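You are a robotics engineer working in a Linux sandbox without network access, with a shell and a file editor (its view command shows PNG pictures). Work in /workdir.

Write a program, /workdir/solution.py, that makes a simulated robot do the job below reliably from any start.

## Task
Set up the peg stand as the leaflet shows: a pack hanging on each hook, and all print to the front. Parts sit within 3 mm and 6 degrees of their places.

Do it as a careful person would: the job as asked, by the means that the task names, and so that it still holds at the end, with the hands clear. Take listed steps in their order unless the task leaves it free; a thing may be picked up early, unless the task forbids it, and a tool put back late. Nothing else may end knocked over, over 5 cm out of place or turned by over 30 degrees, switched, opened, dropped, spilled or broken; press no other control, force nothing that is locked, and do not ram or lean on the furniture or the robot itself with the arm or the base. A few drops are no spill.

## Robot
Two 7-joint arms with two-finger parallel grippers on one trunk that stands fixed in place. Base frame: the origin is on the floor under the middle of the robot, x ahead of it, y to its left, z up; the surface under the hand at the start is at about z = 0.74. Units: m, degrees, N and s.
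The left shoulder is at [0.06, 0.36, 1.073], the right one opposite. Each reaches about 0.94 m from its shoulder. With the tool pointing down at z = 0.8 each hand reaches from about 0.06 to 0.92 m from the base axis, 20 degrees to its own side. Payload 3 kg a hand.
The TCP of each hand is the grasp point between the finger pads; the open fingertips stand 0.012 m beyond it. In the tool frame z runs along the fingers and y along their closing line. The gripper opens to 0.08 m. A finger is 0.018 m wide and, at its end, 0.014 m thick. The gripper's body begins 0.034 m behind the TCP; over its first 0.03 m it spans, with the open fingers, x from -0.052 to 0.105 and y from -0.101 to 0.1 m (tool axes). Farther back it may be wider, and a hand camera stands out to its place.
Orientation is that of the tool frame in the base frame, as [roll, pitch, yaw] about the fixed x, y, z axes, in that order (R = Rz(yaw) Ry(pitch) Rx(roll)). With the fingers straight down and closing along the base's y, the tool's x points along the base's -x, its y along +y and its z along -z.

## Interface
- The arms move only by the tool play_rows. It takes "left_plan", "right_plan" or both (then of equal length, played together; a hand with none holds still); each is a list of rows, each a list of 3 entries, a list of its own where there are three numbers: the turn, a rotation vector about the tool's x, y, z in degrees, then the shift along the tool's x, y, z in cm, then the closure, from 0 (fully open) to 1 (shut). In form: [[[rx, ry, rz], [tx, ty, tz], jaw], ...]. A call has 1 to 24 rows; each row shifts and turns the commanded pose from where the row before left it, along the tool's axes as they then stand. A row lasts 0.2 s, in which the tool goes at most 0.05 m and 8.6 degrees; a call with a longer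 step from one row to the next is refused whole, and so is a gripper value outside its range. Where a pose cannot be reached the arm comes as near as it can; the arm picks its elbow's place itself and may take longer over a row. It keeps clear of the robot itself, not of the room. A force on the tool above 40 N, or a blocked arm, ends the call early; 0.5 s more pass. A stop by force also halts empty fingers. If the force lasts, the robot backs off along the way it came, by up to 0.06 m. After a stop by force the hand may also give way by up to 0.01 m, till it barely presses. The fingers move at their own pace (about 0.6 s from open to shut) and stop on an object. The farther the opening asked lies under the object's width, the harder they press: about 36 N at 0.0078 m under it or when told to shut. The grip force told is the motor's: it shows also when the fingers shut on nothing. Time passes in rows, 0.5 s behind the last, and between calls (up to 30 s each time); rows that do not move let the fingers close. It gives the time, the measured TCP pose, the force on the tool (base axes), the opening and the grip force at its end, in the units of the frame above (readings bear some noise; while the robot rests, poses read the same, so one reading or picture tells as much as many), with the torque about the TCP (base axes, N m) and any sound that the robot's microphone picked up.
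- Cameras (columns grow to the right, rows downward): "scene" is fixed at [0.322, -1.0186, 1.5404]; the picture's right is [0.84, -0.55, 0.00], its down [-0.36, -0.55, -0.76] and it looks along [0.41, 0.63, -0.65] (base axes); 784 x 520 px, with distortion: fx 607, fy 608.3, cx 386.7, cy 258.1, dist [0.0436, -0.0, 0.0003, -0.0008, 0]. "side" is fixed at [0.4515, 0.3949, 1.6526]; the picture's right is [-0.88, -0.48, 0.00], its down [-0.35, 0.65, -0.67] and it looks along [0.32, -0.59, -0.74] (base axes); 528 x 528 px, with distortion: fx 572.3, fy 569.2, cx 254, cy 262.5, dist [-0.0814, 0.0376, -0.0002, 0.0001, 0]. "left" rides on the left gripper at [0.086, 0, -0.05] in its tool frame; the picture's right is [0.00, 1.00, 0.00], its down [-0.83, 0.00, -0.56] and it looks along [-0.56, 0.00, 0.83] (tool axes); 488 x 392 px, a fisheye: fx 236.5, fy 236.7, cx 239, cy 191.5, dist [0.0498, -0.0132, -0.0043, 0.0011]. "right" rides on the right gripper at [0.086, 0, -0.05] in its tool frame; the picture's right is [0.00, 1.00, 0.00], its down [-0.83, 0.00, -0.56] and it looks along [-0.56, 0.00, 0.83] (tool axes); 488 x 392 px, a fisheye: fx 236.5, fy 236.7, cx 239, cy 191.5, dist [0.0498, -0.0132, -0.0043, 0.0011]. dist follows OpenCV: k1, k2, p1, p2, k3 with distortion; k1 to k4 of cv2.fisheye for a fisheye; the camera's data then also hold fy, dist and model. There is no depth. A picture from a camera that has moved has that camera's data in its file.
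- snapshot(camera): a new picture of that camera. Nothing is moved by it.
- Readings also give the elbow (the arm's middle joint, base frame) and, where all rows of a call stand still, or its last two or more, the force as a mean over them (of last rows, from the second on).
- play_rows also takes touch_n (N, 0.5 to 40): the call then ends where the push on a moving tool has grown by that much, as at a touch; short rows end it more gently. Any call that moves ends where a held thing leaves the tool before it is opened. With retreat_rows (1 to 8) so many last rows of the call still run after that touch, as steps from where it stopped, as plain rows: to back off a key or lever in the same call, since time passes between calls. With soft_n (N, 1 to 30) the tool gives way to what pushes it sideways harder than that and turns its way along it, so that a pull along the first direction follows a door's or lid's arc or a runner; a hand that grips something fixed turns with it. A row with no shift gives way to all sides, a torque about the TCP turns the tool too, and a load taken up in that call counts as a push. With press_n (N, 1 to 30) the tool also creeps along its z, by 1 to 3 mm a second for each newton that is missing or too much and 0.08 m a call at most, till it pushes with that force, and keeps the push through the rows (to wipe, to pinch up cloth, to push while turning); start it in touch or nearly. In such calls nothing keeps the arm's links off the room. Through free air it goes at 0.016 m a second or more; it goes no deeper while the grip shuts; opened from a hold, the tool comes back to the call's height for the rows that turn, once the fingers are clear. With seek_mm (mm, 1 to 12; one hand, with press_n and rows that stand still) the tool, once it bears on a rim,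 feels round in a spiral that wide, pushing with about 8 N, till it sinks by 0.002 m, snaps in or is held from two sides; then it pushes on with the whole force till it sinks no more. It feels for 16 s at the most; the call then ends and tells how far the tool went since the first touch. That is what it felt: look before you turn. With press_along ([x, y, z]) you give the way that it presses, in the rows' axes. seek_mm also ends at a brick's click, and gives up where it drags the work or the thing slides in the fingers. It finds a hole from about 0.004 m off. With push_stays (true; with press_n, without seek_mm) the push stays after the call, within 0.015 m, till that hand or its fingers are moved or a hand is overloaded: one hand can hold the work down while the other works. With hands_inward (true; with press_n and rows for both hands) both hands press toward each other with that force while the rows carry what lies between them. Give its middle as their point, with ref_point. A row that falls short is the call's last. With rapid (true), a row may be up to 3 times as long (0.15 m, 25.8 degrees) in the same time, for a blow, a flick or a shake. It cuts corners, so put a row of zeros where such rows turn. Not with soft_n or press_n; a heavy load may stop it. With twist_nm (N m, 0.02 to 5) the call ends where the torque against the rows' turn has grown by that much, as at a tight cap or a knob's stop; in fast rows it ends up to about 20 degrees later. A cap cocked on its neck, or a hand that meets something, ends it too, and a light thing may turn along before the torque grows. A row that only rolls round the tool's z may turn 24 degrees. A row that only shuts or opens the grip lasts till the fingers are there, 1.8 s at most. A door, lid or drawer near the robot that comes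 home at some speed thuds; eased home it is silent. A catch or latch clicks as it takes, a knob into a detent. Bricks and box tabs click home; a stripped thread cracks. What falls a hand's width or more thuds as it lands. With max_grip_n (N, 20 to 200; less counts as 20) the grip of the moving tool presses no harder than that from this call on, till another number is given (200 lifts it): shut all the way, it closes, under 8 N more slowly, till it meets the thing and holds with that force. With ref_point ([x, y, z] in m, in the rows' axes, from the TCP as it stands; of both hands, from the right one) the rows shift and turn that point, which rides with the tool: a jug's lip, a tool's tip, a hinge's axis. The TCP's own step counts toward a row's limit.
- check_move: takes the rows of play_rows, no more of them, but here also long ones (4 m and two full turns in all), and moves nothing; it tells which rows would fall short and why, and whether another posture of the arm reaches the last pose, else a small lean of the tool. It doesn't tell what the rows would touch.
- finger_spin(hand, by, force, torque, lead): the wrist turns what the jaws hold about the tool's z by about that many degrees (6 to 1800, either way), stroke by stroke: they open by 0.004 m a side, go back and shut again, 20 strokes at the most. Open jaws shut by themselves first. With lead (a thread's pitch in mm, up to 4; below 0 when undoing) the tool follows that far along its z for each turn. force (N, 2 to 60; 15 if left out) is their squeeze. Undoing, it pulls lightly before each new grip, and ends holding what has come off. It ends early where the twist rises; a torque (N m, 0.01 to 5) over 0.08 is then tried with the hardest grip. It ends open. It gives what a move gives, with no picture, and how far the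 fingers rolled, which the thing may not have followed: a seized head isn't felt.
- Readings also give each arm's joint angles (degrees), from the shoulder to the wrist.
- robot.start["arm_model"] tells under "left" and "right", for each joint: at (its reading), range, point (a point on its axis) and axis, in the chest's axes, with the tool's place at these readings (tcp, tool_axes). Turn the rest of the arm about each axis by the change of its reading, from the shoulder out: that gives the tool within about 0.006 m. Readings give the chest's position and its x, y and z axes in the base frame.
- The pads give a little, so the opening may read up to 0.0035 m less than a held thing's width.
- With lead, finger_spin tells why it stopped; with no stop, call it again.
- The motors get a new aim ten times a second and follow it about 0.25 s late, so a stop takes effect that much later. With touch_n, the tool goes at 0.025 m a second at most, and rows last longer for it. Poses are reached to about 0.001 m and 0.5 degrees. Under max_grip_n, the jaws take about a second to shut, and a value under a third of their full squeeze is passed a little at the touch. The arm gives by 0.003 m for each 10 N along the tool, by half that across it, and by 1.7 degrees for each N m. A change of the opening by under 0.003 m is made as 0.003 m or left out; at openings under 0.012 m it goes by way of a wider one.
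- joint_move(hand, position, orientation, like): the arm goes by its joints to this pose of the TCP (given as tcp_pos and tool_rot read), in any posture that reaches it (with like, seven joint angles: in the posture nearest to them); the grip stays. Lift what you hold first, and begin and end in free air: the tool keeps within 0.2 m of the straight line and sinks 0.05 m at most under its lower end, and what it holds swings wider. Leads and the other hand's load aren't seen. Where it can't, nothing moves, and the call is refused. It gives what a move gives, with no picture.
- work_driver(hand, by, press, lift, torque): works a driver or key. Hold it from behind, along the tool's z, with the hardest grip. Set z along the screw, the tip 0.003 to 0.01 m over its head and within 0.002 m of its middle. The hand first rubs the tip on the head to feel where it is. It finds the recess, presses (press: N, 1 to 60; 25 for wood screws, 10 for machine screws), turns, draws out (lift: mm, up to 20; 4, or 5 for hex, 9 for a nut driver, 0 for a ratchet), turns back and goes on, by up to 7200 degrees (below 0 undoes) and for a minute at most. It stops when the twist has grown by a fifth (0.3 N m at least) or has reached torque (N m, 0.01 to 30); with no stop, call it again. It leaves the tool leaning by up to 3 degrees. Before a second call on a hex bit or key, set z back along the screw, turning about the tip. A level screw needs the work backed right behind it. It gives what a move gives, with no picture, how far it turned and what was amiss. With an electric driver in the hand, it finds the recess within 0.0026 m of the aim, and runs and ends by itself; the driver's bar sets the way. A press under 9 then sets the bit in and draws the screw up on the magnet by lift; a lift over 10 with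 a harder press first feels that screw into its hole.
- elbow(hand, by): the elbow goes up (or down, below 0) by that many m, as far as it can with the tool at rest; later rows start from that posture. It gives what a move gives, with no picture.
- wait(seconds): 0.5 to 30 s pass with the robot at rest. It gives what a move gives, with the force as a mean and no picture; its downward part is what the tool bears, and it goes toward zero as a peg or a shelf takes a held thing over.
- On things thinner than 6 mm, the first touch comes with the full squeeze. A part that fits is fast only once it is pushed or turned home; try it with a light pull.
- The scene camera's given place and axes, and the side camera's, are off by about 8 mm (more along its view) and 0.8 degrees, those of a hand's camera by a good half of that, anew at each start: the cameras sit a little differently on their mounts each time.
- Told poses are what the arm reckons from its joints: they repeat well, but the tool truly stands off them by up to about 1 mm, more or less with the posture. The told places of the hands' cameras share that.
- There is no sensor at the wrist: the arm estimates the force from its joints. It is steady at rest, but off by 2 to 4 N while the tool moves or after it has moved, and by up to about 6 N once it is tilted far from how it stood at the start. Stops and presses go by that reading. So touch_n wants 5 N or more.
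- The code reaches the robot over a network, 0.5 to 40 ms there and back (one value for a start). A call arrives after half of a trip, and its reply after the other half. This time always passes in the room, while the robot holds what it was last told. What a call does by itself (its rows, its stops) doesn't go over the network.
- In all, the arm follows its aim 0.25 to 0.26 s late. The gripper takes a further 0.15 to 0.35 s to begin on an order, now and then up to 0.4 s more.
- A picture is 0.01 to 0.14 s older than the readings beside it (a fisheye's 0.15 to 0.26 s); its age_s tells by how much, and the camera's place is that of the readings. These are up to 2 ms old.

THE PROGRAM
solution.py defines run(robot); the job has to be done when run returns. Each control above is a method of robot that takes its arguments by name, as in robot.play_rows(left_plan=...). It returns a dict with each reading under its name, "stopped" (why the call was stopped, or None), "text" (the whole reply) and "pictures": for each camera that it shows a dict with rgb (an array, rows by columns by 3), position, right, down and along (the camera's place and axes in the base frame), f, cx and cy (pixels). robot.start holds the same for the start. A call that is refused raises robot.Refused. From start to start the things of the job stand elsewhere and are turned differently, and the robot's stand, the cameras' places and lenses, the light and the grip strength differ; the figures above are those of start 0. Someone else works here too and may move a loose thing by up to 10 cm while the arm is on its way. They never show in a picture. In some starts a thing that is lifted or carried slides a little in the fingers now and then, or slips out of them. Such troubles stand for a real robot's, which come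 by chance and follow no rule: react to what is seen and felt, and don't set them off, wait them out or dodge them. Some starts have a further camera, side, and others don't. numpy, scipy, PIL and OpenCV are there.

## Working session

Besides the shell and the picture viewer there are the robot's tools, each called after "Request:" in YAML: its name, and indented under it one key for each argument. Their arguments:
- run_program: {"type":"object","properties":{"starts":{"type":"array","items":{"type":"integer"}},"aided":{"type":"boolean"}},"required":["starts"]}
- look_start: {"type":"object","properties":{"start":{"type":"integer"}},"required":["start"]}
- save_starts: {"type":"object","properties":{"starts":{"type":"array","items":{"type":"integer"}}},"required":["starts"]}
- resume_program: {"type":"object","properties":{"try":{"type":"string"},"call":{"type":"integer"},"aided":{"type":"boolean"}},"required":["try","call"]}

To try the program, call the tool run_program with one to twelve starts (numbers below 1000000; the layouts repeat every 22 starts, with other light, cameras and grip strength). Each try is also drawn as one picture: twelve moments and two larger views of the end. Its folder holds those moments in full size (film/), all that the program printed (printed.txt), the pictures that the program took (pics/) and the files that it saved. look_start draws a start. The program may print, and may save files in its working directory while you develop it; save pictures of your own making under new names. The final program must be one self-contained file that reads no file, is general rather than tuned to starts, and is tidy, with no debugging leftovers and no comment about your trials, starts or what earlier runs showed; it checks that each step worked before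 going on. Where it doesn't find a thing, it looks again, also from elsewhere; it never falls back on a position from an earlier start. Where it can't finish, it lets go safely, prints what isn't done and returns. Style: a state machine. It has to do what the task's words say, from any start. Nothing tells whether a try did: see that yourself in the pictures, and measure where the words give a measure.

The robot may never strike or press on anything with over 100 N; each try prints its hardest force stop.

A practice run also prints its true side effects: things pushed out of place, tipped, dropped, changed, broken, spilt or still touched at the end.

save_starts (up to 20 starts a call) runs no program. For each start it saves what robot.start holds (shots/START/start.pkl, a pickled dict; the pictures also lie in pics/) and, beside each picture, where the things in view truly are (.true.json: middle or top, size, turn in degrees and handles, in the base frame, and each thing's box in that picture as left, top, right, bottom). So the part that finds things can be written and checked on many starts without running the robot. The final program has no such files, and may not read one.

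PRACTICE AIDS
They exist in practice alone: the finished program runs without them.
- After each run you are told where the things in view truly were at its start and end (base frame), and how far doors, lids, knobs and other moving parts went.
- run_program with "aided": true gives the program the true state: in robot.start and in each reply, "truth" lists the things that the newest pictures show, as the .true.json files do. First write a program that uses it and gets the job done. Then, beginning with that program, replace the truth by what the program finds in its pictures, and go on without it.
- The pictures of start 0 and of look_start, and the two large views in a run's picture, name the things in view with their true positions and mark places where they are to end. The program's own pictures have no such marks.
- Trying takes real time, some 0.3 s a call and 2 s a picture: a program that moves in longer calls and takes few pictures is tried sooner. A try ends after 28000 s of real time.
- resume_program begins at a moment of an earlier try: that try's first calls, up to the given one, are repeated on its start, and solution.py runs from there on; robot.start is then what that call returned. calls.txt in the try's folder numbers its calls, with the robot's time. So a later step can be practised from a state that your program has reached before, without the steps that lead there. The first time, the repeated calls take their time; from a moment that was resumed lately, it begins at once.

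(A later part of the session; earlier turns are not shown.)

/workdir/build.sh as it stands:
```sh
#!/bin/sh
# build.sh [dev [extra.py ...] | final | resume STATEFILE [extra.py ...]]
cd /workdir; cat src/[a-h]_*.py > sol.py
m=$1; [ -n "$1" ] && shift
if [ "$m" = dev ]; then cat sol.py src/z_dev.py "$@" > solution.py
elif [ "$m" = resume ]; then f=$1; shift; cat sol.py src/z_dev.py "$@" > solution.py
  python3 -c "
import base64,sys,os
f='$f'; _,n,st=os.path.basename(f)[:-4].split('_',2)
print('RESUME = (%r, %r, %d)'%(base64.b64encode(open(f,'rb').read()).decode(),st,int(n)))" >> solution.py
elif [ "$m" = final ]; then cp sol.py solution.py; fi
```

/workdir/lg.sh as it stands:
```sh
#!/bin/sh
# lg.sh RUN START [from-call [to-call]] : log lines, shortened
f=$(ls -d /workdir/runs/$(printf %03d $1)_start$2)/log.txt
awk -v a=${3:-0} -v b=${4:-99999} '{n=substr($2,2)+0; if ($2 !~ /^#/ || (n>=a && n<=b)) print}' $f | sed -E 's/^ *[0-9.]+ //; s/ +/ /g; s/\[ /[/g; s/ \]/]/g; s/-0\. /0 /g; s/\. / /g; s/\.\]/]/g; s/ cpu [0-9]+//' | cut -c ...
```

```bash
cd /workdir && cat src/g_skills.py src/z_dev.py
```

```text
# ---------------------------------------------------------------- skills

PARKED = {"left": tool((0.42, 0.33, 1.10)), "right": tool((0.42, -0.5, 1.10))}
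SURVEY_POSTS = {
    "right": [tool((0.55, -0.30, 1.07), 0, -5), tool((0.58, 0.07, 1.05), 15), tool((0.73, -0.13, 1.11), -70),
              tool((0.56, -0.63, 1.05), -5, -5), tool((0.74, -0.67, 1.09), 75)],
    "left": [tool((0.58, 0.08, 1.05), -15), tool((0.72, 0.21, 1.07), -75, 5), tool((0.68, -0.07, 1.07), 20)]}
GENTLE_GRIP, FULL_GRIP = 20, 200


class Skills:
    """The steps that the job is made of. Each checks itself and raises Trouble where it fails."""

    def __init__(self, robot):
        self.left, self.right = self.arms = Arm(robot, "left"), Arm(robot, "right")
        self.left.other, self.right.other = self.right, self.left
        self.scene = Scene()
        self.planner = Planner(self.scene, self.arms)
        self.watcher = None

    # ---- getting about

    def try_travel(self, arm, goal):
        path = [goal] if self.scene.frame.pose is None else self.planner.path(arm, goal)
        if path:
            self.watcher = None
            arm.move(path, step=0.035, corners=False)
        return bool(path)

    def travel(self, arm, goal):
        if not self.try_travel(arm, goal):
            raise Trouble(f"the {arm.side} arm has no free path")

    def park(self, arm):
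        if not arm.held and length(arm.pose[:3, 3] - PARKED[arm.side][:3, 3]) > 0.02:
            self.travel(arm, PARKED[arm.side])

    def withdraw(self, arm):
        """Bring the hand, with what it holds, out from among things."""
        if self.planner.moving_parts(arm).at(arm.pose).clearance(self.planner.surroundings(arm))[0] < 0.012:
            arm.feel(arm.carrying(np.array(self.planner.way_out(arm.held)[1:])) if arm.held
                     else [backed(arm.pose, STAND_OFF)], step=0.005, touch=15)

    # ---- looking

    def survey(self, offset):
        """Look over the whole table, calibrate the cameras on the frame, and find all things."""
        scene, views = self.scene, {}
        for arm in (self.right, self.left):
            self.park(arm.other)
            views[arm] = [arm.look() for post in SURVEY_POSTS[arm.side] if self.try_travel(arm, moved(post, offset))]
        every = views[self.right] + views[self.left]
        if scene.frame.pose is None:
            scene.table = Table(every)
            if not scene.find(scene.frame, views[self.right]):
                return
            scene.measure({scene.frame: spread_of(10, 0.6, 0.2, 5)}, views[self.right], 8, calibrate=True)
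            scene.measure({scene.frame: spread_of(0.3, 0.3, 0.05, 0.1)}, views[self.left], 8, calibrate=True)
        scene.update(every)

    def face(self, arm, points, distance, preference):
        """Go to the best place for seeing some points; tell whether one was reached."""
        return any(self.try_travel(arm, hand) for hand in self.planner.viewpoints(arm, points, distance, preference))

    def look_around(self, points, distance, count):
        """Pictures of some points from different sides, by the nearer of the free hands."""
        middle = points.mean(0)
        arm = min(self.arms, key=lambda arm: length(middle - arm.kinematics.shoulder) + bool(arm.held))
        self.park(arm.other)
        views = []

        def preference(ways):
            taken = [unit(view.frame[:3, 3] - middle) for view in views]
            return 3 * abs(ways[:, 2] - 0.75) + sum(2.5 * ramp(ways @ way, 0.5, 1) for way in taken)

        for _ in range(count):
            if self.face(arm, points, distance, preference):
                views.append(arm.look())
        return views

    def watch(self, arm, *later_poses):
        """A hand sees what it holds edge-on, so the other hand is brought to look from the side."""
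        thing, closing = arm.held, arm.pose[:3, 1]
        points = transform(np.array([thing.pose, *later_poses]), thing.shape.points[::12]).reshape(-1, 3)
        if not arm.other.held and self.face(arm.other, points, 0.14 + thing.shape.radius, lambda ways: (
                4 * ramp(abs(ways @ closing), 0.85, 0.2) + 4 * ramp(ways[:, 2], 0.5, 0.2))):
            self.watcher = arm.other

    def looks(self, arm):
        return [arm.look()] + ([self.watcher.look()] if self.watcher is arm.other else [])

    def inspect(self, arm, base=None):
        """Measure how the held thing sits in the hand, and with it the thing that it is to go on."""
        scene, thing, views = self.scene, arm.held, self.looks(arm)
        if base:
            expected = base.pose
            scene.measure({base: SURE}, views)
            if not is_near(base, expected, 8, 4):
                raise Trouble(f"the {base.name} has moved")
        if Evidence(thing.shape, views, scene.known(thing)).weigh(thing.pose[None])[1][0] > 300:
            if not (scene.follow(thing, views, arm.slack) or scene.follow(thing, views, 4 * arm.slack)):
                raise Trouble(f"the {thing.name} can't be made out in the hand")
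            if base:
                scene.measure({thing: arm.slack, base: SURE}, views, 2)
            arm.hold(thing)
        return views

    def align(self, arm, base, relative):
        """Bring the held thing to a pose that is given in the axes of another thing."""
        for _ in range(3):
            self.inspect(arm, base)
            goal = base.pose @ relative
            close = is_near(arm.held, goal, 3, 3)
            if not is_near(arm.held, goal, 15, 12):
                break
            arm.move([arm.carrying(goal)], step=0.005)
            if close:
                return
        raise Trouble(f"the {arm.held.name} keeps moving in the hand")

    # ---- taking

    def grasp(self, thing, step, views=()):
        """Come round a thing, looking again on the way, and shut the fingers on it."""
        arm, grasp, planned = step.arm, step.grasp, thing.pose
        views = list(views)

        def hand():
            return leant(thing.pose @ grasp.pose, step.site.lean)

        def look_again():
            views.insert(0, arm.look())
            if not self.scene.follow(thing, views, thing.carrier.slack if thing.carrier else STILL):
                if not thing.carrier:
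                    thing.lose()
                raise Trouble(f"the {thing.name} is not where it was")
            if thing.carrier:
                thing.carrier.hold(thing)
            if not is_near(thing, planned, 10, 10):
                raise Trouble(f"the {thing.name} has moved")
            if len(views) == 1 and self.scene.drop_missing(views):
                raise Trouble("something has been moved")

        arm.grasp = grasp
        arm.jaws(grasp.opening)
        self.travel(arm, backed(hand(), STAND_OFF))
        for here, there in ((STAND_OFF, 0.025), (0.025, 0)):
            look_again()
            arm.move([backed(hand(), here)])
            if arm.feel([backed(hand(), there)], step=0.005) and length(arm.pose[:3, 3] - hand()[:3, 3]) > 3 * MM:
                raise Trouble(f"the fingers met something on the way to the {thing.name}")
        look_again()
        arm.push([hand()])
        askew = angle_between(step.site.lean, np.eye(3)) > 1
        delicate = thing in self.scene.packs or grasp.width > 0.06 or askew
        arm.jaws(0, max_grip_n=GENTLE_GRIP if delicate else FULL_GRIP)
        if not max(grasp.width - 5 * MM, 0.6 * MM) < arm.width < grasp.width + 4 * MM:
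            arm.jaws(grasp.opening)
            raise Trouble(f"the fingers didn't get hold of the {thing.name}")
        arm.hold(thing)

    def pick(self, thing, step):
        arm = step.arm
        self.park(arm.other)
        self.grasp(thing, step)
        start = arm.aim
        way = [moved(start, place[:3, 3] - thing.pose[:3, 3]) for place in self.planner.way_out(thing)[1:]]
        if arm.feel(way, step=0.004, touch=14):
            arm.feel([start])
            arm.let_go()
            raise Trouble(f"the {thing.name} is stuck")
        thing.pose = arm.clamped(thing.pose)
        if thing is self.scene.header and arm.grasp.width < 0.06:
            arm.hold(thing)
            arm.jaws(0, max_grip_n=FULL_GRIP)
        arm.hold(thing)

    def hand_over(self, thing, step):
        giver, taker = thing.carrier, step.arm
        self.park(taker)
        self.travel(giver, giver.carrying(step.site.way[0]))
        self.watch(giver)
        views = self.inspect(giver)
        if not is_near(thing, step.site.way[0], 10, 6):
            raise Trouble(f"the {thing.name} has slid in the fingers")
        self.grasp(thing, step, views)
        self.release(giver)

    # ---- putting

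    def release(self, arm):
        arm.let_go()
        arm.feel([backed(arm.aim, STAND_OFF)], step=0.005, touch=15)

    def put(self, thing, site):
        """Bring the held thing to a site, let go there and draw back."""
        arm, scene = thing.carrier, self.scene
        base = scene.rack if site.kind == "rack" else scene.frame
        way, grip = inverse(base.pose) @ np.array(site.way), arm.grip
        self.park(arm.other)
        self.travel(arm, arm.carrying(site.way[-1]))
        self.watch(arm, site.way[0])
        if scene.drop_missing(self.inspect(arm)):
            raise Trouble("something has been moved")
        if length(arm.grip[:3, 3] - grip[:3, 3]) > 2 * MM or angle_between(arm.grip, grip) > 3:
            if not self.planner.can_put(arm, site):
                raise Trouble(f"the {thing.name} has slid in the fingers")
        if site.kind == "table":
            self.set_down(arm, site.way)
        elif site.kind == "prong":
            self.hang_pack(arm, way)
        elif site.kind == "posts":
            self.insert_header(arm, way)
        else:
            self.seat_hook(arm, base, way)
        self.release(arm)
        return arm

    def set_down(self, arm, way):
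        arm.move([arm.carrying(way[-1]), arm.carrying(moved(way[0], 12 * MM * Z))])
        arm.feel([arm.carrying(moved(way[0], -1.5 * MM * Z))], step=0.002, touch=6)
        if arm.held.pose[2, 3] - way[0][2, 3] > 5 * MM:
            raise Trouble(f"the {arm.held.name} came down on something")

    def seat_hook(self, arm, base, way):
        """Put the longer front plate over the edge first, draw it up to the edge, then go down between the studs."""
        hook, seat, offset = arm.held, way[0], np.zeros(3)
        sidesteps = iter([1.3, -2.6, 3.7, -4.8])

        def hands(*corners):
            return [arm.carrying(base.pose @ seat @ shift(*offset + [x, 0, height])) for x, height in corners]

        def height_now():
            return (inverse(base.pose @ seat) @ hook.pose)[2, 3] / MM

        self.align(arm, base, seat @ shift(-2, 0, LIFT))
        if arm.feel(hands((-2, 25)), step=0.002, touch=7):
            raise Trouble("the hook came down on the edge")
        self.align(arm, base, seat @ shift(-1, 0, 24))
        for _ in range(6):
            start = min(height_now() + 3, 24)
            arm.push(hands((0, start)) if start < 16 else hands((0.7, 24)), step=0.003)
            arm.feel(hands((0, -2)) if start < 16 else hands((0.7, 15), (0, 13), (0, -2)), step=0.0015, touch=10)
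            self.inspect(arm)
            if height_now() < 3.5:
                return
            arm.push([moved(arm.pose, 3 * MM * Z)], step=0.003)
            offset += [0.7, 0, 0] if height_now() > 17 else [0, next(sidesteps, 0), 0]
        raise Trouble("the hook doesn't go down on its seat")

    def hang_pack(self, arm, way):
        frame = self.scene.frame
        self.align(arm, frame, way[-1])
        if arm.feel(arm.carrying(frame.pose @ way[-2:0:-1]), step=0.005):
            raise Trouble(f"the {arm.held.name} caught on the hook")
        self.align(arm, frame, way[1])
        arm.feel([arm.carrying(frame.pose @ way[0])], step=0.002)

    def insert_header(self, arm, way):
        frame, header = self.scene.frame, arm.held
        self.align(arm, frame, way[-1])
        arm.feel([arm.carrying(frame.pose @ moved(way[0], -1.0 * MM * Z))], step=0.002, touch=6)
        if (inverse(frame.pose @ way[0]) @ header.pose)[2, 3] > 3 * MM:
            raise Trouble("the header doesn't go into its slots")

    def lay_aside(self, arm):
        """Put the held thing on a free spot of the table, as it is held, and let go."""
        thing = arm.held
        self.withdraw(arm)
        for spot, _ in self.planner.free_spots(thing, 4):
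            lowest = self.planner.moving_parts(arm).at(arm.pose).lowest()
            hand = moved(arm.pose, spot - np.r_[thing.middle[:2], lowest])
            if self.try_travel(arm, moved(hand, 0.03 * Z)):
                arm.feel([hand], step=0.003)
                return self.release(arm)
        arm.feel([moved(arm.pose, (TABLE_Z - arm.pose[2, 3]) * Z)])
        return self.release(arm)

    def check(self, thing, arm):
        """See where a thing is that the hand has just let go of."""
        scene, views = self.scene, self.looks(arm)
        if not scene.follow(thing, views, FREE):
            thing.lose()
            raise Trouble(f"the {thing.name} didn't stay where it was put")
        if scene.is_over_frame(thing):
            scene.measure({thing: FREE, scene.frame: SURE}, views)

    def examine(self, things, distance, count):
        """Measure things again from several sides."""
        scene = self.scene
        views = self.look_around(np.concatenate([transform(thing.pose, thing.shape.corners[::3]) for thing in things]),
                                 distance, count)
        if views:
            scene.measure({scene.frame: 3 * SURE}, views, 6)
            for thing in things:
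                scene.follow(thing, views, FREE)
            scene.update(views)
            scene.measure({thing: FREE / 3 for thing in things if thing.pose is not None} | {scene.frame: SURE}, views, 3)
        return bool(views)

    def search(self, thing, radius):
        """Look for a lost thing round the place where it was last."""
        middle = transform(thing.last_pose, thing.shape.middle[None])[0] * [1, 1, 0] + (TABLE_Z + 0.03) * Z
        ring = radius * np.array([X, -X, Y, -Y, 0 * Z])
        views = self.look_around(middle + ring, 0.15 + 1.2 * radius, 3)
        if views:
            self.scene.update(views)


# ================================================================ development only
import pickle, time, copy, base64, zlib, traceback, sys, io
np.set_printoptions(precision=1, suppress=True, linewidth=220)
DEV = dict(log=None, t=0.0, n=0, calls=0, truth=[], job=None, cpu=time.process_time())
PACKCOL = {'pack of hair pins': 'red', 'pack of hair ties': 'blue', 'pack of hair clips': 'yellow'}
def log(*a):
    print('%6.1f #%d' % (DEV['t'], DEV['calls']), *a, file=DEV['log']); DEV['log'].flush()
def perr(T, U):
    return np.r_[(T[:3, 3] - U[:3, 3]) * 1e3, np.degrees(turn_vector(T @ inverse(U)))].round(1)
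def pstr(T):
    return 'None' if T is None else '(%.4f %.4f %.4f)' % tuple(T[:3, 3]) + str(Rotation.from_matrix(T[:3, :3]).as_euler('xyz', degrees=True).round(1))
CENTRE = {FRAME: ('peg stand frame', (-40, 0, 108)), HOOK: ('display hook', (-30, 0, -5)), HEADER: ('header board', (0, 0, 35))}
CENTRE.update({PACKS[c]: (n, (0, 0, 53)) for n, c in PACKCOL.items()})
def vs_truth(thing):
    if thing.pose is None or thing.shape not in CENTRE: return ''
    name, c = CENTRE[thing.shape]; mine = (thing.pose @ shift(*c))[:3, 3]
    ts = [t for t in DEV['truth'] if t['name'] == name]
    if not ts: return ''
    t = min(ts, key=lambda t: length(mine - t['centre']))
    return 'ERR %s yaw %.1f tilt %.1f/%s' % (((mine - t['centre']) * 1e3).round(1), (heading(thing.pose) - t['yaw'] - 90 + 180) % 360 - 180, np.degrees(np.arccos(np.clip(thing.pose[2, 2], -1, 1))), t.get('tilt'))
class Spy:
    def __init__(s, robot): s.r = robot; s.start = robot.start; s.Refused = robot.Refused
    def play_rows(s, **k):
        r = s.r.play_rows(**k); DEV['t'] = r['t']; DEV['calls'] += 1
        side = 'left' if 'left_plan' in k else 'right'
        snd = [l for l in r['text'].split('\n') if 'sound' in l or 'thud' in l or 'heard' in l]
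        if r['stopped'] and 'as much as was asked' not in r['stopped'] or snd: log('   STOP', side, (r['stopped'] or '')[:130], 'F', r[side + '_contact_force'], snd)
        return r
    def snapshot(s, **k):
        r = s.r.snapshot(**k); DEV['calls'] += 1; DEV['truth'] = (r.get('truth') or []) + [t for t in DEV['truth'] if DEV.get('tt') == DEV['calls'] - 2 and t['name'] not in [u['name'] for u in r.get('truth') or []]]; DEV['tt'] = DEV['calls']
        return r
def wrap(cls, name, after):
    f = getattr(cls, name)
    def g(*a, **k):
        r = f(*a, **k); after(r, *a, **k); return r
    setattr(cls, name, g)
def _look(v, arm):
    DEV['n'] += 1; v.n = DEV['n']; sc = DEV['job'].scene
    pickle.dump(dict(rgb=v.rgb, hand=v.hand, parts=tuple(v.robot_parts), side=arm.side, w=arm.width, mount_error=arm.camera.mount_error, wood=arm.camera.wood, told=arm.camera.told_mount,
                     focal=arm.camera.focal, centre=arm.camera.centre, bend=arm.camera.bend, truth=DEV['truth'], poses=[t.pose for t in sc.things], held=[bool(t.carrier) for t in sc.things],
                     grasp=arm.grasp and tuple(arm.grasp), margins=None if sc.table is None else (sc.table.margins * 200).astype(np.uint8)), open('v%03d.pkl' % v.n, 'wb'))
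wrap(Arm, 'look', _look)
wrap(View, '__init__', lambda r, s, c, rgb, *a: setattr(s, 'rgb', rgb))
_pol = Scene._polish
def _polish(s, thing, ev, *a):
    r = _pol(s, thing, ev, *a); DEV.setdefault('merits', []).append(round(float(r.merit), 2)); return r
Scene._polish = _polish
def merits(): return DEV.pop('merits', [])
_follow = Scene.follow
def follow(s, thing, views, spread):
    b = thing.pose; r = _follow(s, thing, views, spread)
    log('   follow', thing.name, [v.n for v in views], r, merits(), 'moved', perr(thing.pose, b), vs_truth(thing)); return r
Scene.follow = follow
_measure = Scene.measure
def measure(s, priors, views, *a, **k):
    b = {t: t.pose for t in priors}; r = _measure(s, priors, views, *a, **k)
    for t in priors:
        if r[t] < .55 or abs(perr(t.pose, b[t])).max() > 1 or len(priors) > 1: log('   measure', t.name, [v.n for v in views], 'met %.2f' % r[t], 'moved', perr(t.pose, b[t]), vs_truth(t))
    return r
Scene.measure = measure
wrap(Scene, 'find', lambda r, s, t, v: log('   find', t.name, [x.n for x in v], merits(), pstr(t.pose), vs_truth(t)))
wrap(Thing, 'lose', lambda r, t: log('   LOST', t.name, pstr(t.last_pose)))
wrap(Arm, 'jaws', lambda r, a, w, **k: k and log('   jaws', a.side, w, k, '->', a.width, 'F', a.force))
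def _feel(r, a, hands, *x, **k): (r or length(a.force) > 5) and log('   feel', a.side, r, 'left', perr(a.pose, hands[-1]), 'F', a.force)
wrap(Arm, 'feel', _feel)
def _move(r, a, hands, *x, **k):
    e = perr(a.pose, hands[-1])
    if length(e[:3]) > 1.8: log('   move', a.side, len(hands), pstr(hands[-1]), e, 'q', np.degrees(a.joints).round().astype(int))
wrap(Arm, 'move', _move)
def gdesc(g):
    T = g.pose; return '%s%s from%s cam%s' % ('xyz'[abs(T[:3, 1]).argmax()], (T[:3, 3] * 1e3).round().astype(int), (-T[:3, 2] * 100).round().astype(int), (T[:3, 0] * 10).round().astype(int))
wrap(Planner, 'route', lambda r, *a: log('   route', 'NONE' if r is None else ' | '.join(
    '%s %s %s %s' % (s.site.kind, pstr(s.site.way[0]) if s.site.kind in ('table', 'hand-over') else 'lean%d' % round(angle_between(s.site.lean, np.eye(3))), s.arm.side, gdesc(s.grasp) if s.grasp else '') for s in r)))
SHAPES = dict(FRAME=FRAME, RACK=RACK, HOLDER=HOLDER, HOOK=HOOK, HEADER=HEADER, LEAFLET=LEAFLET, **PACKS)
class P(pickle.Pickler):
    def persistent_id(s, o):
        if isinstance(o, Spy): return 'robot'
        if isinstance(o, Shape): return [k for k, v in SHAPES.items() if v is o][0]
        if isinstance(o, np.ndarray) and o.size > 50000 and o.dtype != np.uint8: return 'big'
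        if isinstance(o, type) and o.__name__ in globals() and globals()[o.__name__] is o: return 'class:' + o.__name__
def save_state(job, name):
    g, t = job.planner.grasps, job.scene.table; job.planner.grasps = None
    if t: t.small = np.rint(t.margins * 1000).clip(0, 255).astype(np.uint8)
    f = io.BytesIO(); P(f).dump((job, DEV['n'])); job.planner.grasps = g
    open('state_%04d_%s.bin' % (DEV['calls'], name), 'wb').write(zlib.compress(f.getvalue()))
def load_state(blob, robot):
    class U(pickle.Unpickler):
        def persistent_load(s, k): return robot if k == 'robot' else None if k == 'big' else globals()[k[6:]] if k.startswith('class:') else SHAPES[k]
    job, DEV['n'] = U(io.BytesIO(zlib.decompress(blob))).load()
    job.planner.grasps = Planner(job.scene, job.skills.arms).grasps
    t = job.scene.table; t.margins = t.small / 1000.
    t.grid = np.stack(np.meshgrid([TABLE_Z], np.arange(0.2, 1.4, t.CELL), np.arange(-1.2, 0.8, t.CELL), indexing="ij"), -1)[..., [1, 2, 0]]
    for a in job.skills.arms:
        c = a.camera; c.rays = c._rays(); c.usable = (c.rays[..., 2] > math.cos(60 * DEG)) & ((c.rays @ c.told_mount[2, :3]) > 0.26)
    return job
def spy_state(name):
    f = getattr(Job, name)
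    def g(job):
        log(name.upper(), job.task and (job.task.thing.name, job.task.slot), 'cpu %.0f' % (time.process_time() - DEV['cpu']))
        if name in ('choose', 'plan', 'recover'): save_state(job, name)
        if name == 'plan' and DEV.get('at_plan'): DEV['at_plan'](job)
        try: return f(job)
        except Trouble as e: log('TROUBLE', e); raise
    setattr(Job, name, g)
for st in State:
    if st is not State.DONE: spy_state(st.name.lower())
RESUME = None
def run(robot):
    DEV['log'] = open('log.txt', 'w'); spy = Spy(robot)
    try:
        if RESUME:
            job = DEV['job'] = load_state(base64.b64decode(RESUME[0]), spy); DEV['calls'] = RESUME[2]
            job.run(State[RESUME[1].upper()])
        else:
            job = DEV['job'] = Job(spy); job.run()
        sc = job.scene
        log('END', [(t.name, perr(t.pose, p)) for t, p in [(sc.packs[k], sc.pack_place(k)) for k in range(3)] + [(sc.header, sc.header_place())] if t.pose is not None])
    except Exception:
        log(traceback.format_exc()); print(traceback.format_exc()[-600:])
```

View /workdir/start0/pics/000_scene.png

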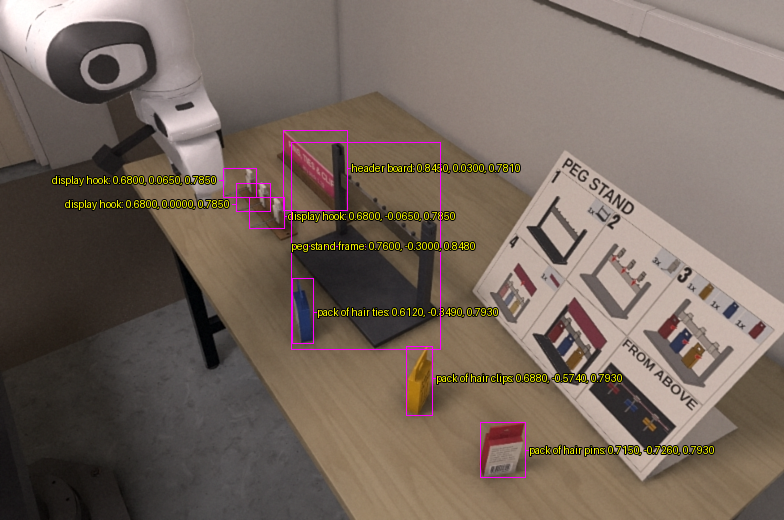

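```bash
cd /workdir && cat tmp/a.py; ./lg.sh 014 1 | tail -30 | cut -c1-200; cat tools.py | head -70
```

```text
import sys; sys.path.insert(0,'/workdir')
from tools import *
for st in ('1','10'):
    S,job=lstate(14,st); sk=job.skills; P=job.planner; a=sk.left
    print(S.pstr(a.pose),np.degrees(a.joints).round(),S.pstr(sk.right.pose))
    g=S.PARKED['left']; print(np.degrees(a.kinematics.solve(g[None])[0]).round(), P.moving_parts(a).at(np.array([a.pose,g])).clearance(P.surroundings(a)), P.path(a,g) is not None, job.scene.obstacles().poses[1,:3,3]-job.scene.obstacles().halves[1])
    print(a.kinematics.solve(a.pose[None],a.joints[None])[1], a.kinematics.limbs(a.joints[None]).clearance(job.scene.obstacles()))
#463 PLAN ('blue pack', 1)
#463 route NONE
#463 TROUBLE there is no way to put the blue pack in its place
#463 RECOVER ('blue pack', 1)
#469 follow blue pack [120, 121] True [1.54, 1.41] moved [1.7 0.2 -1.9 -0.1 -1 -1.9] ERR [1.6 -0.3 -0.5] yaw -1.2 tilt 0.3/0
#469 measure blue pack [120, 121] met 0.55 moved [0.6 -0.3 1.6 0 -0.4 1] ERR [1.8 -0.6 1.1] yaw -0.3 tilt 0.7/0
#469 measure frame [120, 121] met 0.61 moved [0 0 -0.2 0 0 -0] ERR [0 -0.3 0.1] yaw -0.4 tilt 0.1/0
#469 CHOOSE ('blue pack', 1)
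#469 PLAN ('blue pack', 1)
#469 route NONE
#469 TROUBLE there is no way to put the blue pack in its place
#469 RECOVER ('blue pack', 1)
#475 follow blue pack [122, 123] True [1.5, 1.5] moved [-1.3 0.4 -1.7 0.2 0.6 0.2] ERR [1 0.3 -0.4] yaw -0.1 tilt 0.1/0
#475 measure blue pack [122, 123] met 0.48 moved [-0.4 -0.2 1.7 0 0.1 0.3] ERR [0.8 0 1.3] yaw 0.2 tilt 0.1/0
#475 measure frame [122, 123] met 0.62 moved [0 0 -0.2 0 0 0] ERR [-0.1 0.4 0.1] yaw -0.4 tilt 0.1/0
#475 CHOOSE ('blue pack', 1)
#475 PLAN ('blue pack', 1)
#475 route NONE
#475 TROUBLE there is no way to put the blue pack in its place
#475 RECOVER ('blue pack', 1)
#481 follow blue pack [124, 125] True [1.5, 1.52] moved [0.6 0.3 -1.9 -0.1 -0.2 -0.1] ERR [1.1 0.1 -0.5] yaw 0.0 tilt 0.2/0
#481 measure blue pack [124, 125] met 0.48 moved [-0.2 -0.4 2 0 0 0.4] ERR [0.9 -0.2 1.5] yaw 0.4 tilt 0.2/0
#481 measure frame [124, 125] met 0.61 moved [0 0 -0.2 0 0 0] ERR [-0.1 0.1 0] yaw -0.5 tilt 0.1/0
#481 CHOOSE ('blue pack', 1)
#481 PLAN ('blue pack', 1)
#481 route NONE
#481 TROUBLE there is no way to put the blue pack in its place
#481 GIVE_UP ('blue pack', 1)
#481 FINISH ('blue pack', 1)
#482 END [('red pack', array([-1.1, -0.9, 0 , -1 , 1.2, 0.5])), ('blue pack', array([1.1, 3.6, -31.3, -0.1, -0.1, -2.2])), ('yellow pack', array([34.1, -212.3, -46.7, 0.3
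import os; os.environ["OMP_NUM_THREADS"]=os.environ["OPENBLAS_NUM_THREADS"]="1"
import pickle, json, numpy as np, cv2, glob, os
def start(n): return pickle.load(open(f'/workdir/shots/{n}/start.pkl','rb'))
def truth(n):
    th={}
    out=[]
    for f in sorted(glob.glob(f'/workdir/shots/{n}/pics/*.true.json')):
        for t in json.load(open(f))['things']:
            k=(t['name'],tuple(t['centre']))
            if k not in th: th[k]=t
    return sorted(th.values(),key=lambda t:(t['name'],t['centre'][1]))
def save(name,rgb): cv2.imwrite(f'/workdir/tmp/{name}.png',np.ascontiguousarray(rgb[...,::-1]) if rgb.ndim==3 else rgb)
def grid(ims,cols):
    h=max(i.shape[0] for i in ims); w=max(i.shape[1] for i in ims)
    rows=(len(ims)+cols-1)//cols
    o=np.zeros((rows*h,cols*w,3),np.uint8)
    for k,i in enumerate(ims):
        if i.ndim==2: i=np.dstack([i]*3)
        o[k//cols*h:k//cols*h+i.shape[0],k%cols*w:k%cols*w+i.shape[1]]=i
    return o
import sys; sys.path.insert(0,'/workdir/src')
from x_base import Cam, rv, Rz, Ry, Rx, tool
def shot(run,name,st='*'): return pickle.load(open(sorted(glob.glob(f'/workdir/runs/{run:03d}_start{st}/'))[0]+name+'.pkl','rb'))
def virt(c,target,span,size=600,up=(0,0,1)):
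    """pinhole view from camera c towards target covering span metres at the target"""
    d=np.array(target)-c.p; D=np.linalg.norm(d); z=d/D
    x=np.cross(z,up); x/=np.linalg.norm(x); y=np.cross(z,x)
    f=size*D/span
    v=Cam(dict(position=c.p,right=x,down=y,along=z,f=f,cx=size/2-.5,cy=size/2-.5))
    uu,vv=np.meshgrid(np.arange(size),np.arange(size))
    m=c.proj(c.p+v.ray(np.dstack([uu,vv]))).astype(np.float32)
    v.rgb=cv2.remap(c.rgb,m[...,0],m[...,1],cv2.INTER_CUBIC)
    return v
def gam(im,g=0.7): return (255*(im/255.)**g).astype(np.uint8)
def draw_boxes(im,v,B,col=(0,255,0)):
    import itertools
    for T,h in zip(*B):
        for a in range(3):
            for u,w in itertools.product((-1,1),repeat=2):
                p=np.zeros((8,3)); p[:,a]=np.linspace(-1,1,8); p[:,(a+1)%3]=u; p[:,(a+2)%3]=w
                P=(p*h)@T[:3,:3].T+T[:3,3]
                if not v.fish and ((P-v.p)@v.R[:,2]).min()<0.01: continue
                cv2.polylines(im,[(np.clip(v.proj(P),-3000,3000)*16).astype(np.int32)],False,col,1,cv2.LINE_AA,4)
    return im
PACKCOL={'pack of hair pins':'red','pack of hair ties':'blue','pack of hair clips':'yellow'}
def true_things(tr):
    import sol as S
    out=[]
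    for t in tr:
        n=t['name']; T=S.moved(S.about(S.Z,t['yaw']+90),np.array(t['centre']))
        if n=='peg stand frame': out.append(('frame',S.FRAME,T@S.shift(40,0,-108)))
        elif n=='display hook': out.append(('hook',S.HOOK,T@S.shift(30,0,5)))
        elif n=='header board': out+= [('header',S.HEADER,T@S.shift(0,0,-35))]
        elif n=='leaflet': out.append(('leaflet',S.LEAFLET,T@S.shift(-96.5,0,-133)))
        elif n in PACKCOL: out.append((PACKCOL[n],S.PACKS[PACKCOL[n]],T@S.shift(0,0,-53)))
    return out
def all_truth(run,st,names):
    th={}
    for v in names:
        for t in shot(run,v,st)['truth']: th[(t['name'],tuple(t['centre']))]=t
    return list(th.values())
def mkview(s,cam):
    import sol as S
    return S.View(cam,s['pic']['rgb'],S.pose(s['R'],s['p']),S.finger_boxes(s['w']).at(S.pose(s['R'],s['p'])))
def vcam(view):
    c=view.camera; F=view.frame
    return Cam(dict(rgb=view.image.clip(0,255).astype(np.uint8),position=F[:3,3],right=F[:3,0],down=F[:3,1],along=F[:3,2],f=c.focal[0],fy=c.focal[1],cx=c.centre[0],cy=c.centre[1],dist=c.bend,model='fisheye'))
def show(view,things,target=None,span=.2,size=400,g=.7):
    c=vcam(view); v=c if target is None else virt(c,target,span,size); im=gam(v.rgb,g).copy()
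    for t in things:
```

```bash
cd /workdir && cat lg.sh sm.sh; ls runs | tail -8; ./sm.sh 014 | cut -c1-200 | head -40; sed -n 70,140p tools.py
```

```text
#!/bin/sh
# lg.sh RUN START [from-call [to-call]] : log lines, shortened
f=$(ls -d /workdir/runs/$(printf %03d $1)_start$2)/log.txt
awk -v a=${3:-0} -v b=${4:-99999} '{n=substr($2,2)+0; if ($2 !~ /^#/ || (n>=a && n<=b)) print}' $f | sed -E 's/^ *[0-9.]+ //; s/ +/ /g; s/\[ /[/g; s/ \]/]/g; s/-0\. /0 /g; s/\. / /g; s/\.\]/]/g; s/ cpu [0-9]+//' | cut -c1-${W:-170}
#!/bin/sh
# sm.sh RUN : one summary per start
for d in /workdir/runs/$(printf %03d $1)_start*; do s=${d##*start}; echo "== $s: $(tail -1 $d/log.txt | awk '{print $1,$2}') PUT $(grep -c ' PUT' $d/log.txt) pecks $(grep -c 'peck' $d/log.txt)"
W=${W:-150} /workdir/lg.sh $1 $s | grep -E 'TROUBLE|LOST|GIVE|Error|line [0-9]|thud|40 N|NONE' | head -${N:-8}; done
010_start33
011_start10
012_start1
012_start10
013_start1
013_start10
014_start1
014_start10
== 1: 671.7 #482 PUT 12 pecks 0
#96 TROUBLE the hook keeps moving in the hand
#142 TROUBLE the hook doesn't go down on its seat
#296 TROUBLE the right arm was stopped: stopped in row 24 (right hand): the force on the tool passed its limit at 43 N (the readings are from after th
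#303 TROUBLE the right arm has no free path
#311 TROUBLE the right arm has no free path
#314 STOP right F [-1.1, 2.8, 2.3] ['heard: thud']
#320 LOST blue pack (0.6295 -0.4255 0.7440)[0.2 1.7 72.2]
#329 LOST red pack (0.7659 -0.0672 0.7872)[-0.6 0.8 0.3]
== 10: 1239.6 #903 PUT 20 pecks 0
#118 TROUBLE the hook has moved
#160 LOST hook (0.8006 -0.1464 0.8222)[43.3 -0.3 0.1]
#160 TROUBLE the hook didn't stay where it was put
#376 TROUBLE the blue pack has moved
#473 TROUBLE the fingers met something on the way to the blue pack
#686 TROUBLE the blue pack has moved
#704 TROUBLE the fingers met something on the way to the blue pack
#767 TROUBLE the blue pack is stuck
    for t in things:
        if t.pose is not None: draw_boxes(im,v,t.solid)
    return im
def perr(T,U):
    import sol as S
    return np.r_[(T[:3,3]-U[:3,3])*1e3,np.degrees(S.turn_vector(T@S.inverse(U)))].round(1)
np.set_printoptions(precision=2,suppress=True,linewidth=200)
# ---- dev-build views
_cams={}
def rundir(run,st='*'): return sorted(glob.glob(f'/workdir/runs/{run:03d}_start{st}/'))[0]
def lv(run,n,st='*'):
    """(view, scene, record) of a saved view"""
    import sol as S, math
    d=pickle.load(open(rundir(run,st)+'v%03d.pkl'%n,'rb'))
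    key=(run,st,d['side'])
    if key not in _cams:
        c=S.Camera.__new__(S.Camera); c.focal,c.centre,c.bend,c.told_mount,c.wood=d['focal'],d['centre'],d['bend'],d['told'],d['wood']
        c.size=d['rgb'].shape[1::-1]; c.rays=c._rays(); c.usable=(c.rays[...,2]>math.cos(60*S.DEG))&((c.rays@c.told_mount[2,:3])>0.26)
        c.mount_information=np.diag(np.array([4e-3,4e-3,7e-3]+[0.6*S.DEG]*3)**-2); _cams[key]=c
    c=_cams[key]; c.mount_error=d['mount_error']
    v=S.View(c,d['rgb'],d['hand'],S.Boxes(*d['parts'])); v.rgb=d['rgb']; v.n=n
    sc=S.Scene()
    for t,p in zip(sc.things,d['poses']): t.pose=p
    if d['margins'] is not None:
        t=sc.table=S.Table.__new__(S.Table); t.margins=d['margins']/200.
        t.grid=np.stack(np.meshgrid([S.TABLE_Z],np.arange(0.2,1.4,t.CELL),np.arange(-1.2,0.8,t.CELL),indexing="ij"),-1)[...,[1,2,0]]
    return v,sc,d
def tshow(v,d,target,span=.09,size=450,g=1.0,lines=True):
    """close view with the true things (upright assumed) drawn"""
    c=vcam(v); c.rgb=v.rgb; w=virt(c,target,span,size,up=-c.R[:,1]); im=gam(w.rgb,g).copy()
    if lines:
        for n,s,T in true_things(d['truth']):
            if np.linalg.norm(T[:3,3]-target)<0.25 and n!='leaflet': draw_boxes(im,w,s.solid.at(T))
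    return im
def dotview(v,thing,others,target,span,size=450,gain=1.3):
    import sol as S
    c=vcam(v); c.rgb=v.rgb; w=virt(c,target,span,size,up=-c.R[:,1]); im=(gam(w.rgb,.8)*gain).clip(0,255).astype(np.uint8)
    p,g,_,e,wt=S.edge_errors(v,thing,S.Boxes.join([t.solid for t in others]+[thing.solid,v.robot_parts]),2)
    for q,ee,ww in zip(w.proj(p),e,wt):
        cv2.circle(im,tuple((q*16).astype(int)),22,(0,255,0) if abs(ee)<.5 and ww>.5 else (255,0,0) if ww>.5 else (255,0,255),-1,cv2.LINE_AA,4)
    return im
def tthing(d,name,near=None):
    import sol as S
    c=[(s,T) for nm,s,T in true_things(d['truth']) if nm==name]
    s,T=min(c,key=lambda q:np.linalg.norm(q[1][:3,3]-(d['hand'][:3,3] if near is None else near)))
    t=S.Thing(name,s); t.pose=T; return t

def lstate(run,st,calls=None,name='*'):
    """the Job saved by a dev run (latest at or before that call), with the present code"""
    import importlib, types
    m=sys.modules.get('devsol')
    if m is None:
        m=sys.modules['devsol']=types.ModuleType('devsol'); exec(compile(open('/workdir/sol.py').read()+open('/workdir/src/z_dev.py').read(),'devsol','exec'),m.__dict__)
        m.DEV['log']=sys.stdout
    fs=[f for f in sorted(glob.glob(rundir(run,st)+'state_*_%s.bin'%name)) if calls is None or int(f.split('state_')[1][:4])<=calls]
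    job=m.load_state(open(fs[-1],'rb').read(),None); m.DEV['job']=job
    return m,job
```

```bash
cd /workdir && sed -i 's/printf %03d \$1/printf %03d $(expr $1 + 0)/' lg.sh sm.sh && ./sm.sh 14; ./build.sh; sed -i 's/^for st/np.set_printoptions(precision=3)\nfor st/' tmp/a.py; sed -i 's/S,job=lstate(14,st);/S,job=lstate(14,st); np.set_printoptions(precision=3);/' tmp/a.py; python3 tmp/a.py
```

```text
== 1: 434.8 #306 PUT 6 pecks 0
#288 TROUBLE the header has moved
#306 TROUBLE the header has moved
#306 route NONE
#306 TROUBLE there is no way to put the header in its place
#306 route NONE
#306 TROUBLE there is no way to put the header in its place
#306 route NONE
#306 TROUBLE there is no way to put the header in its place
== 10: 589.3 #354 PUT 6 pecks 0
#277 TROUBLE the header has moved
#315 TROUBLE the header has moved
#327 TROUBLE the header has slid in the fingers
#345 TROUBLE the header has moved
#349 LOST header (0.6282 0.2723 0.7509)[4.3 1.4 -0.1]
#350 TROUBLE the left arm has no free path
#351 TROUBLE the left arm has no free path
#352 TROUBLE the left arm has no free path
(0.8450 0.2301 0.8097)[-180.    12.2   89.9] [  3.  68.   8.  50.   5.  61. -87.] (0.4203 -0.5009 1.1003)[ 179.7    0.1 -179.9]
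[[  4. -35.   1. 148.   1.  67.   4.]] [0.013 0.04 ] False [0.    0.635 0.   ]
[0.508] [0.031]
(0.6267 0.5050 1.1112)[179.8 -22.5 -89.8] [ 12.  12. -37. 100.  28.  82.  59.] (0.4199 -0.5006 1.0998)[179.7   0.3 179.9]
[[  4. -35.   1. 148.   1.  67.   4.]] [-0.116  0.04 ] False [0.   0.53 0.  ]
[0.] [-0.27]
```

```bash
cd /workdir && W=220 ./lg.sh 14 10 345 353 | head -30; grep -n "class Table" -A42 src/c_vision.py
```

```text
#345 follow header [91, 90] True [2.13, 2.02] moved [-2 4.4 -12 3.9 1.6 -0.2] ERR [-1 1.4 -12.4] yaw -0.1 tilt 4.6/1
#345 TROUBLE the header has moved
#345 RECOVER ('header', None)
#349 LOST header (0.6282 0.2723 0.7509)[4.3 1.4 -0.1]
#349 CHOOSE ('header', None)
#349 SEARCH ('header', None)
#350 CHOOSE ('header', None)
#350 SEARCH ('header', None)
#350 CHOOSE ('header', None)
#350 SEARCH ('header', None)
#350 SURVEY ('header', None)
#350 TROUBLE the left arm has no free path
#350 RECOVER ('header', None)
#351 CHOOSE ('header', None)
#351 SEARCH ('header', None)
#351 SURVEY ('header', None)
#351 TROUBLE the left arm has no free path
#351 RECOVER ('header', None)
#352 CHOOSE ('header', None)
#352 SEARCH ('header', None)
#352 SURVEY ('header', None)
#352 TROUBLE the left arm has no free path
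#352 RECOVER ('header', None)
#353 CHOOSE ('header', None)
#353 SEARCH ('header', None)
#353 SURVEY ('header', None)
#353 TROUBLE the left arm has no free path
#353 RECOVER ('header', None)
337:class Table:
338-    """The outline of the table top: the hull of the largest patch of wood seen at its height."""
339-
340-    CELL = 0.005
341-
342-    def __init__(self, views):
343-        self.grid = np.stack(np.meshgrid([TABLE_Z], np.arange(0.2, 1.4, self.CELL), np.arange(-1.2, 0.8, self.CELL),
344-                                         indexing="ij"), -1)[..., [1, 2, 0]]
345-        votes, sighted = np.zeros((2,) + self.grid.shape[1:3])
346-        for view in views:
347-            row, column = view.camera.index(view.project(self.grid[0]))
348-            visible = view.free_depth(Boxes.join([]))[0][row, column] > 5
349-            votes += visible * view.share("wood")[row, column]
350-            sighted += visible
351-        wood = ndimage.binary_opening(votes > 0.45 * sighted + 0.1, iterations=3)
352-        labels, _ = ndimage.label(wood)
353-        patch = labels == 1 + np.bincount(labels.ravel(), minlength=2)[1:].argmax()
354-        inside = np.zeros(wood.shape, np.uint8)
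355-        if patch.any():
356-            cv2.fillConvexPoly(inside, cv2.convexHull(np.argwhere(patch)[:, ::-1].astype(np.int32)), 1)
357-        self.margins = ndimage.distance_transform_edt(np.pad(inside, 1))[1:-1, 1:-1] * self.CELL
358-
359-    def margin(self, points):
360-        """How far inside the outline points lie; zero outside."""
361-        cells = np.rint((points[..., :2] - self.grid[0, 0, 0, :2]) / self.CELL)
362-        cells = np.clip(cells, 0, np.subtract(self.margins.shape, 1)).astype(int)
363-        return self.margins[cells[..., 0], cells[..., 1]]
364-
365-    def fills(self, view):
366-        """The pixels whose rays end on the table."""
367-        rays, eye = view.camera.rays @ view.frame[:3, :3].T, view.frame[:3, 3]
368-        return self.margin(eye + rays * (eye[2] - TABLE_Z) / np.maximum(-rays[..., 2:], 1e-3)) > 0.01
369-
370-    def layers(self, heights):
371-        """A grid of points at these heights over the table."""
372-        rows, columns = ndimage.find_objects((self.margins > 0).astype(int))[0]
373-        return self.grid[:, rows, columns] + np.multiply.outer(heights, Z)[:, None, None]
374-
375-
376-def resting_poses(shape, places, floors=(TABLE_Z,), rests=None, step=15):
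377-    """All ways in which the shape can lie on those floors with its middle over those places."""
378-    turned = (about(Z, np.arange(0, 360, step))[:, None] @ (shape.rests if rests is None else rests)).reshape(-1, 4, 4)
379-    middles = transform(turned, shape.middle[None])[:, 0] * [1, 1, 0]
```

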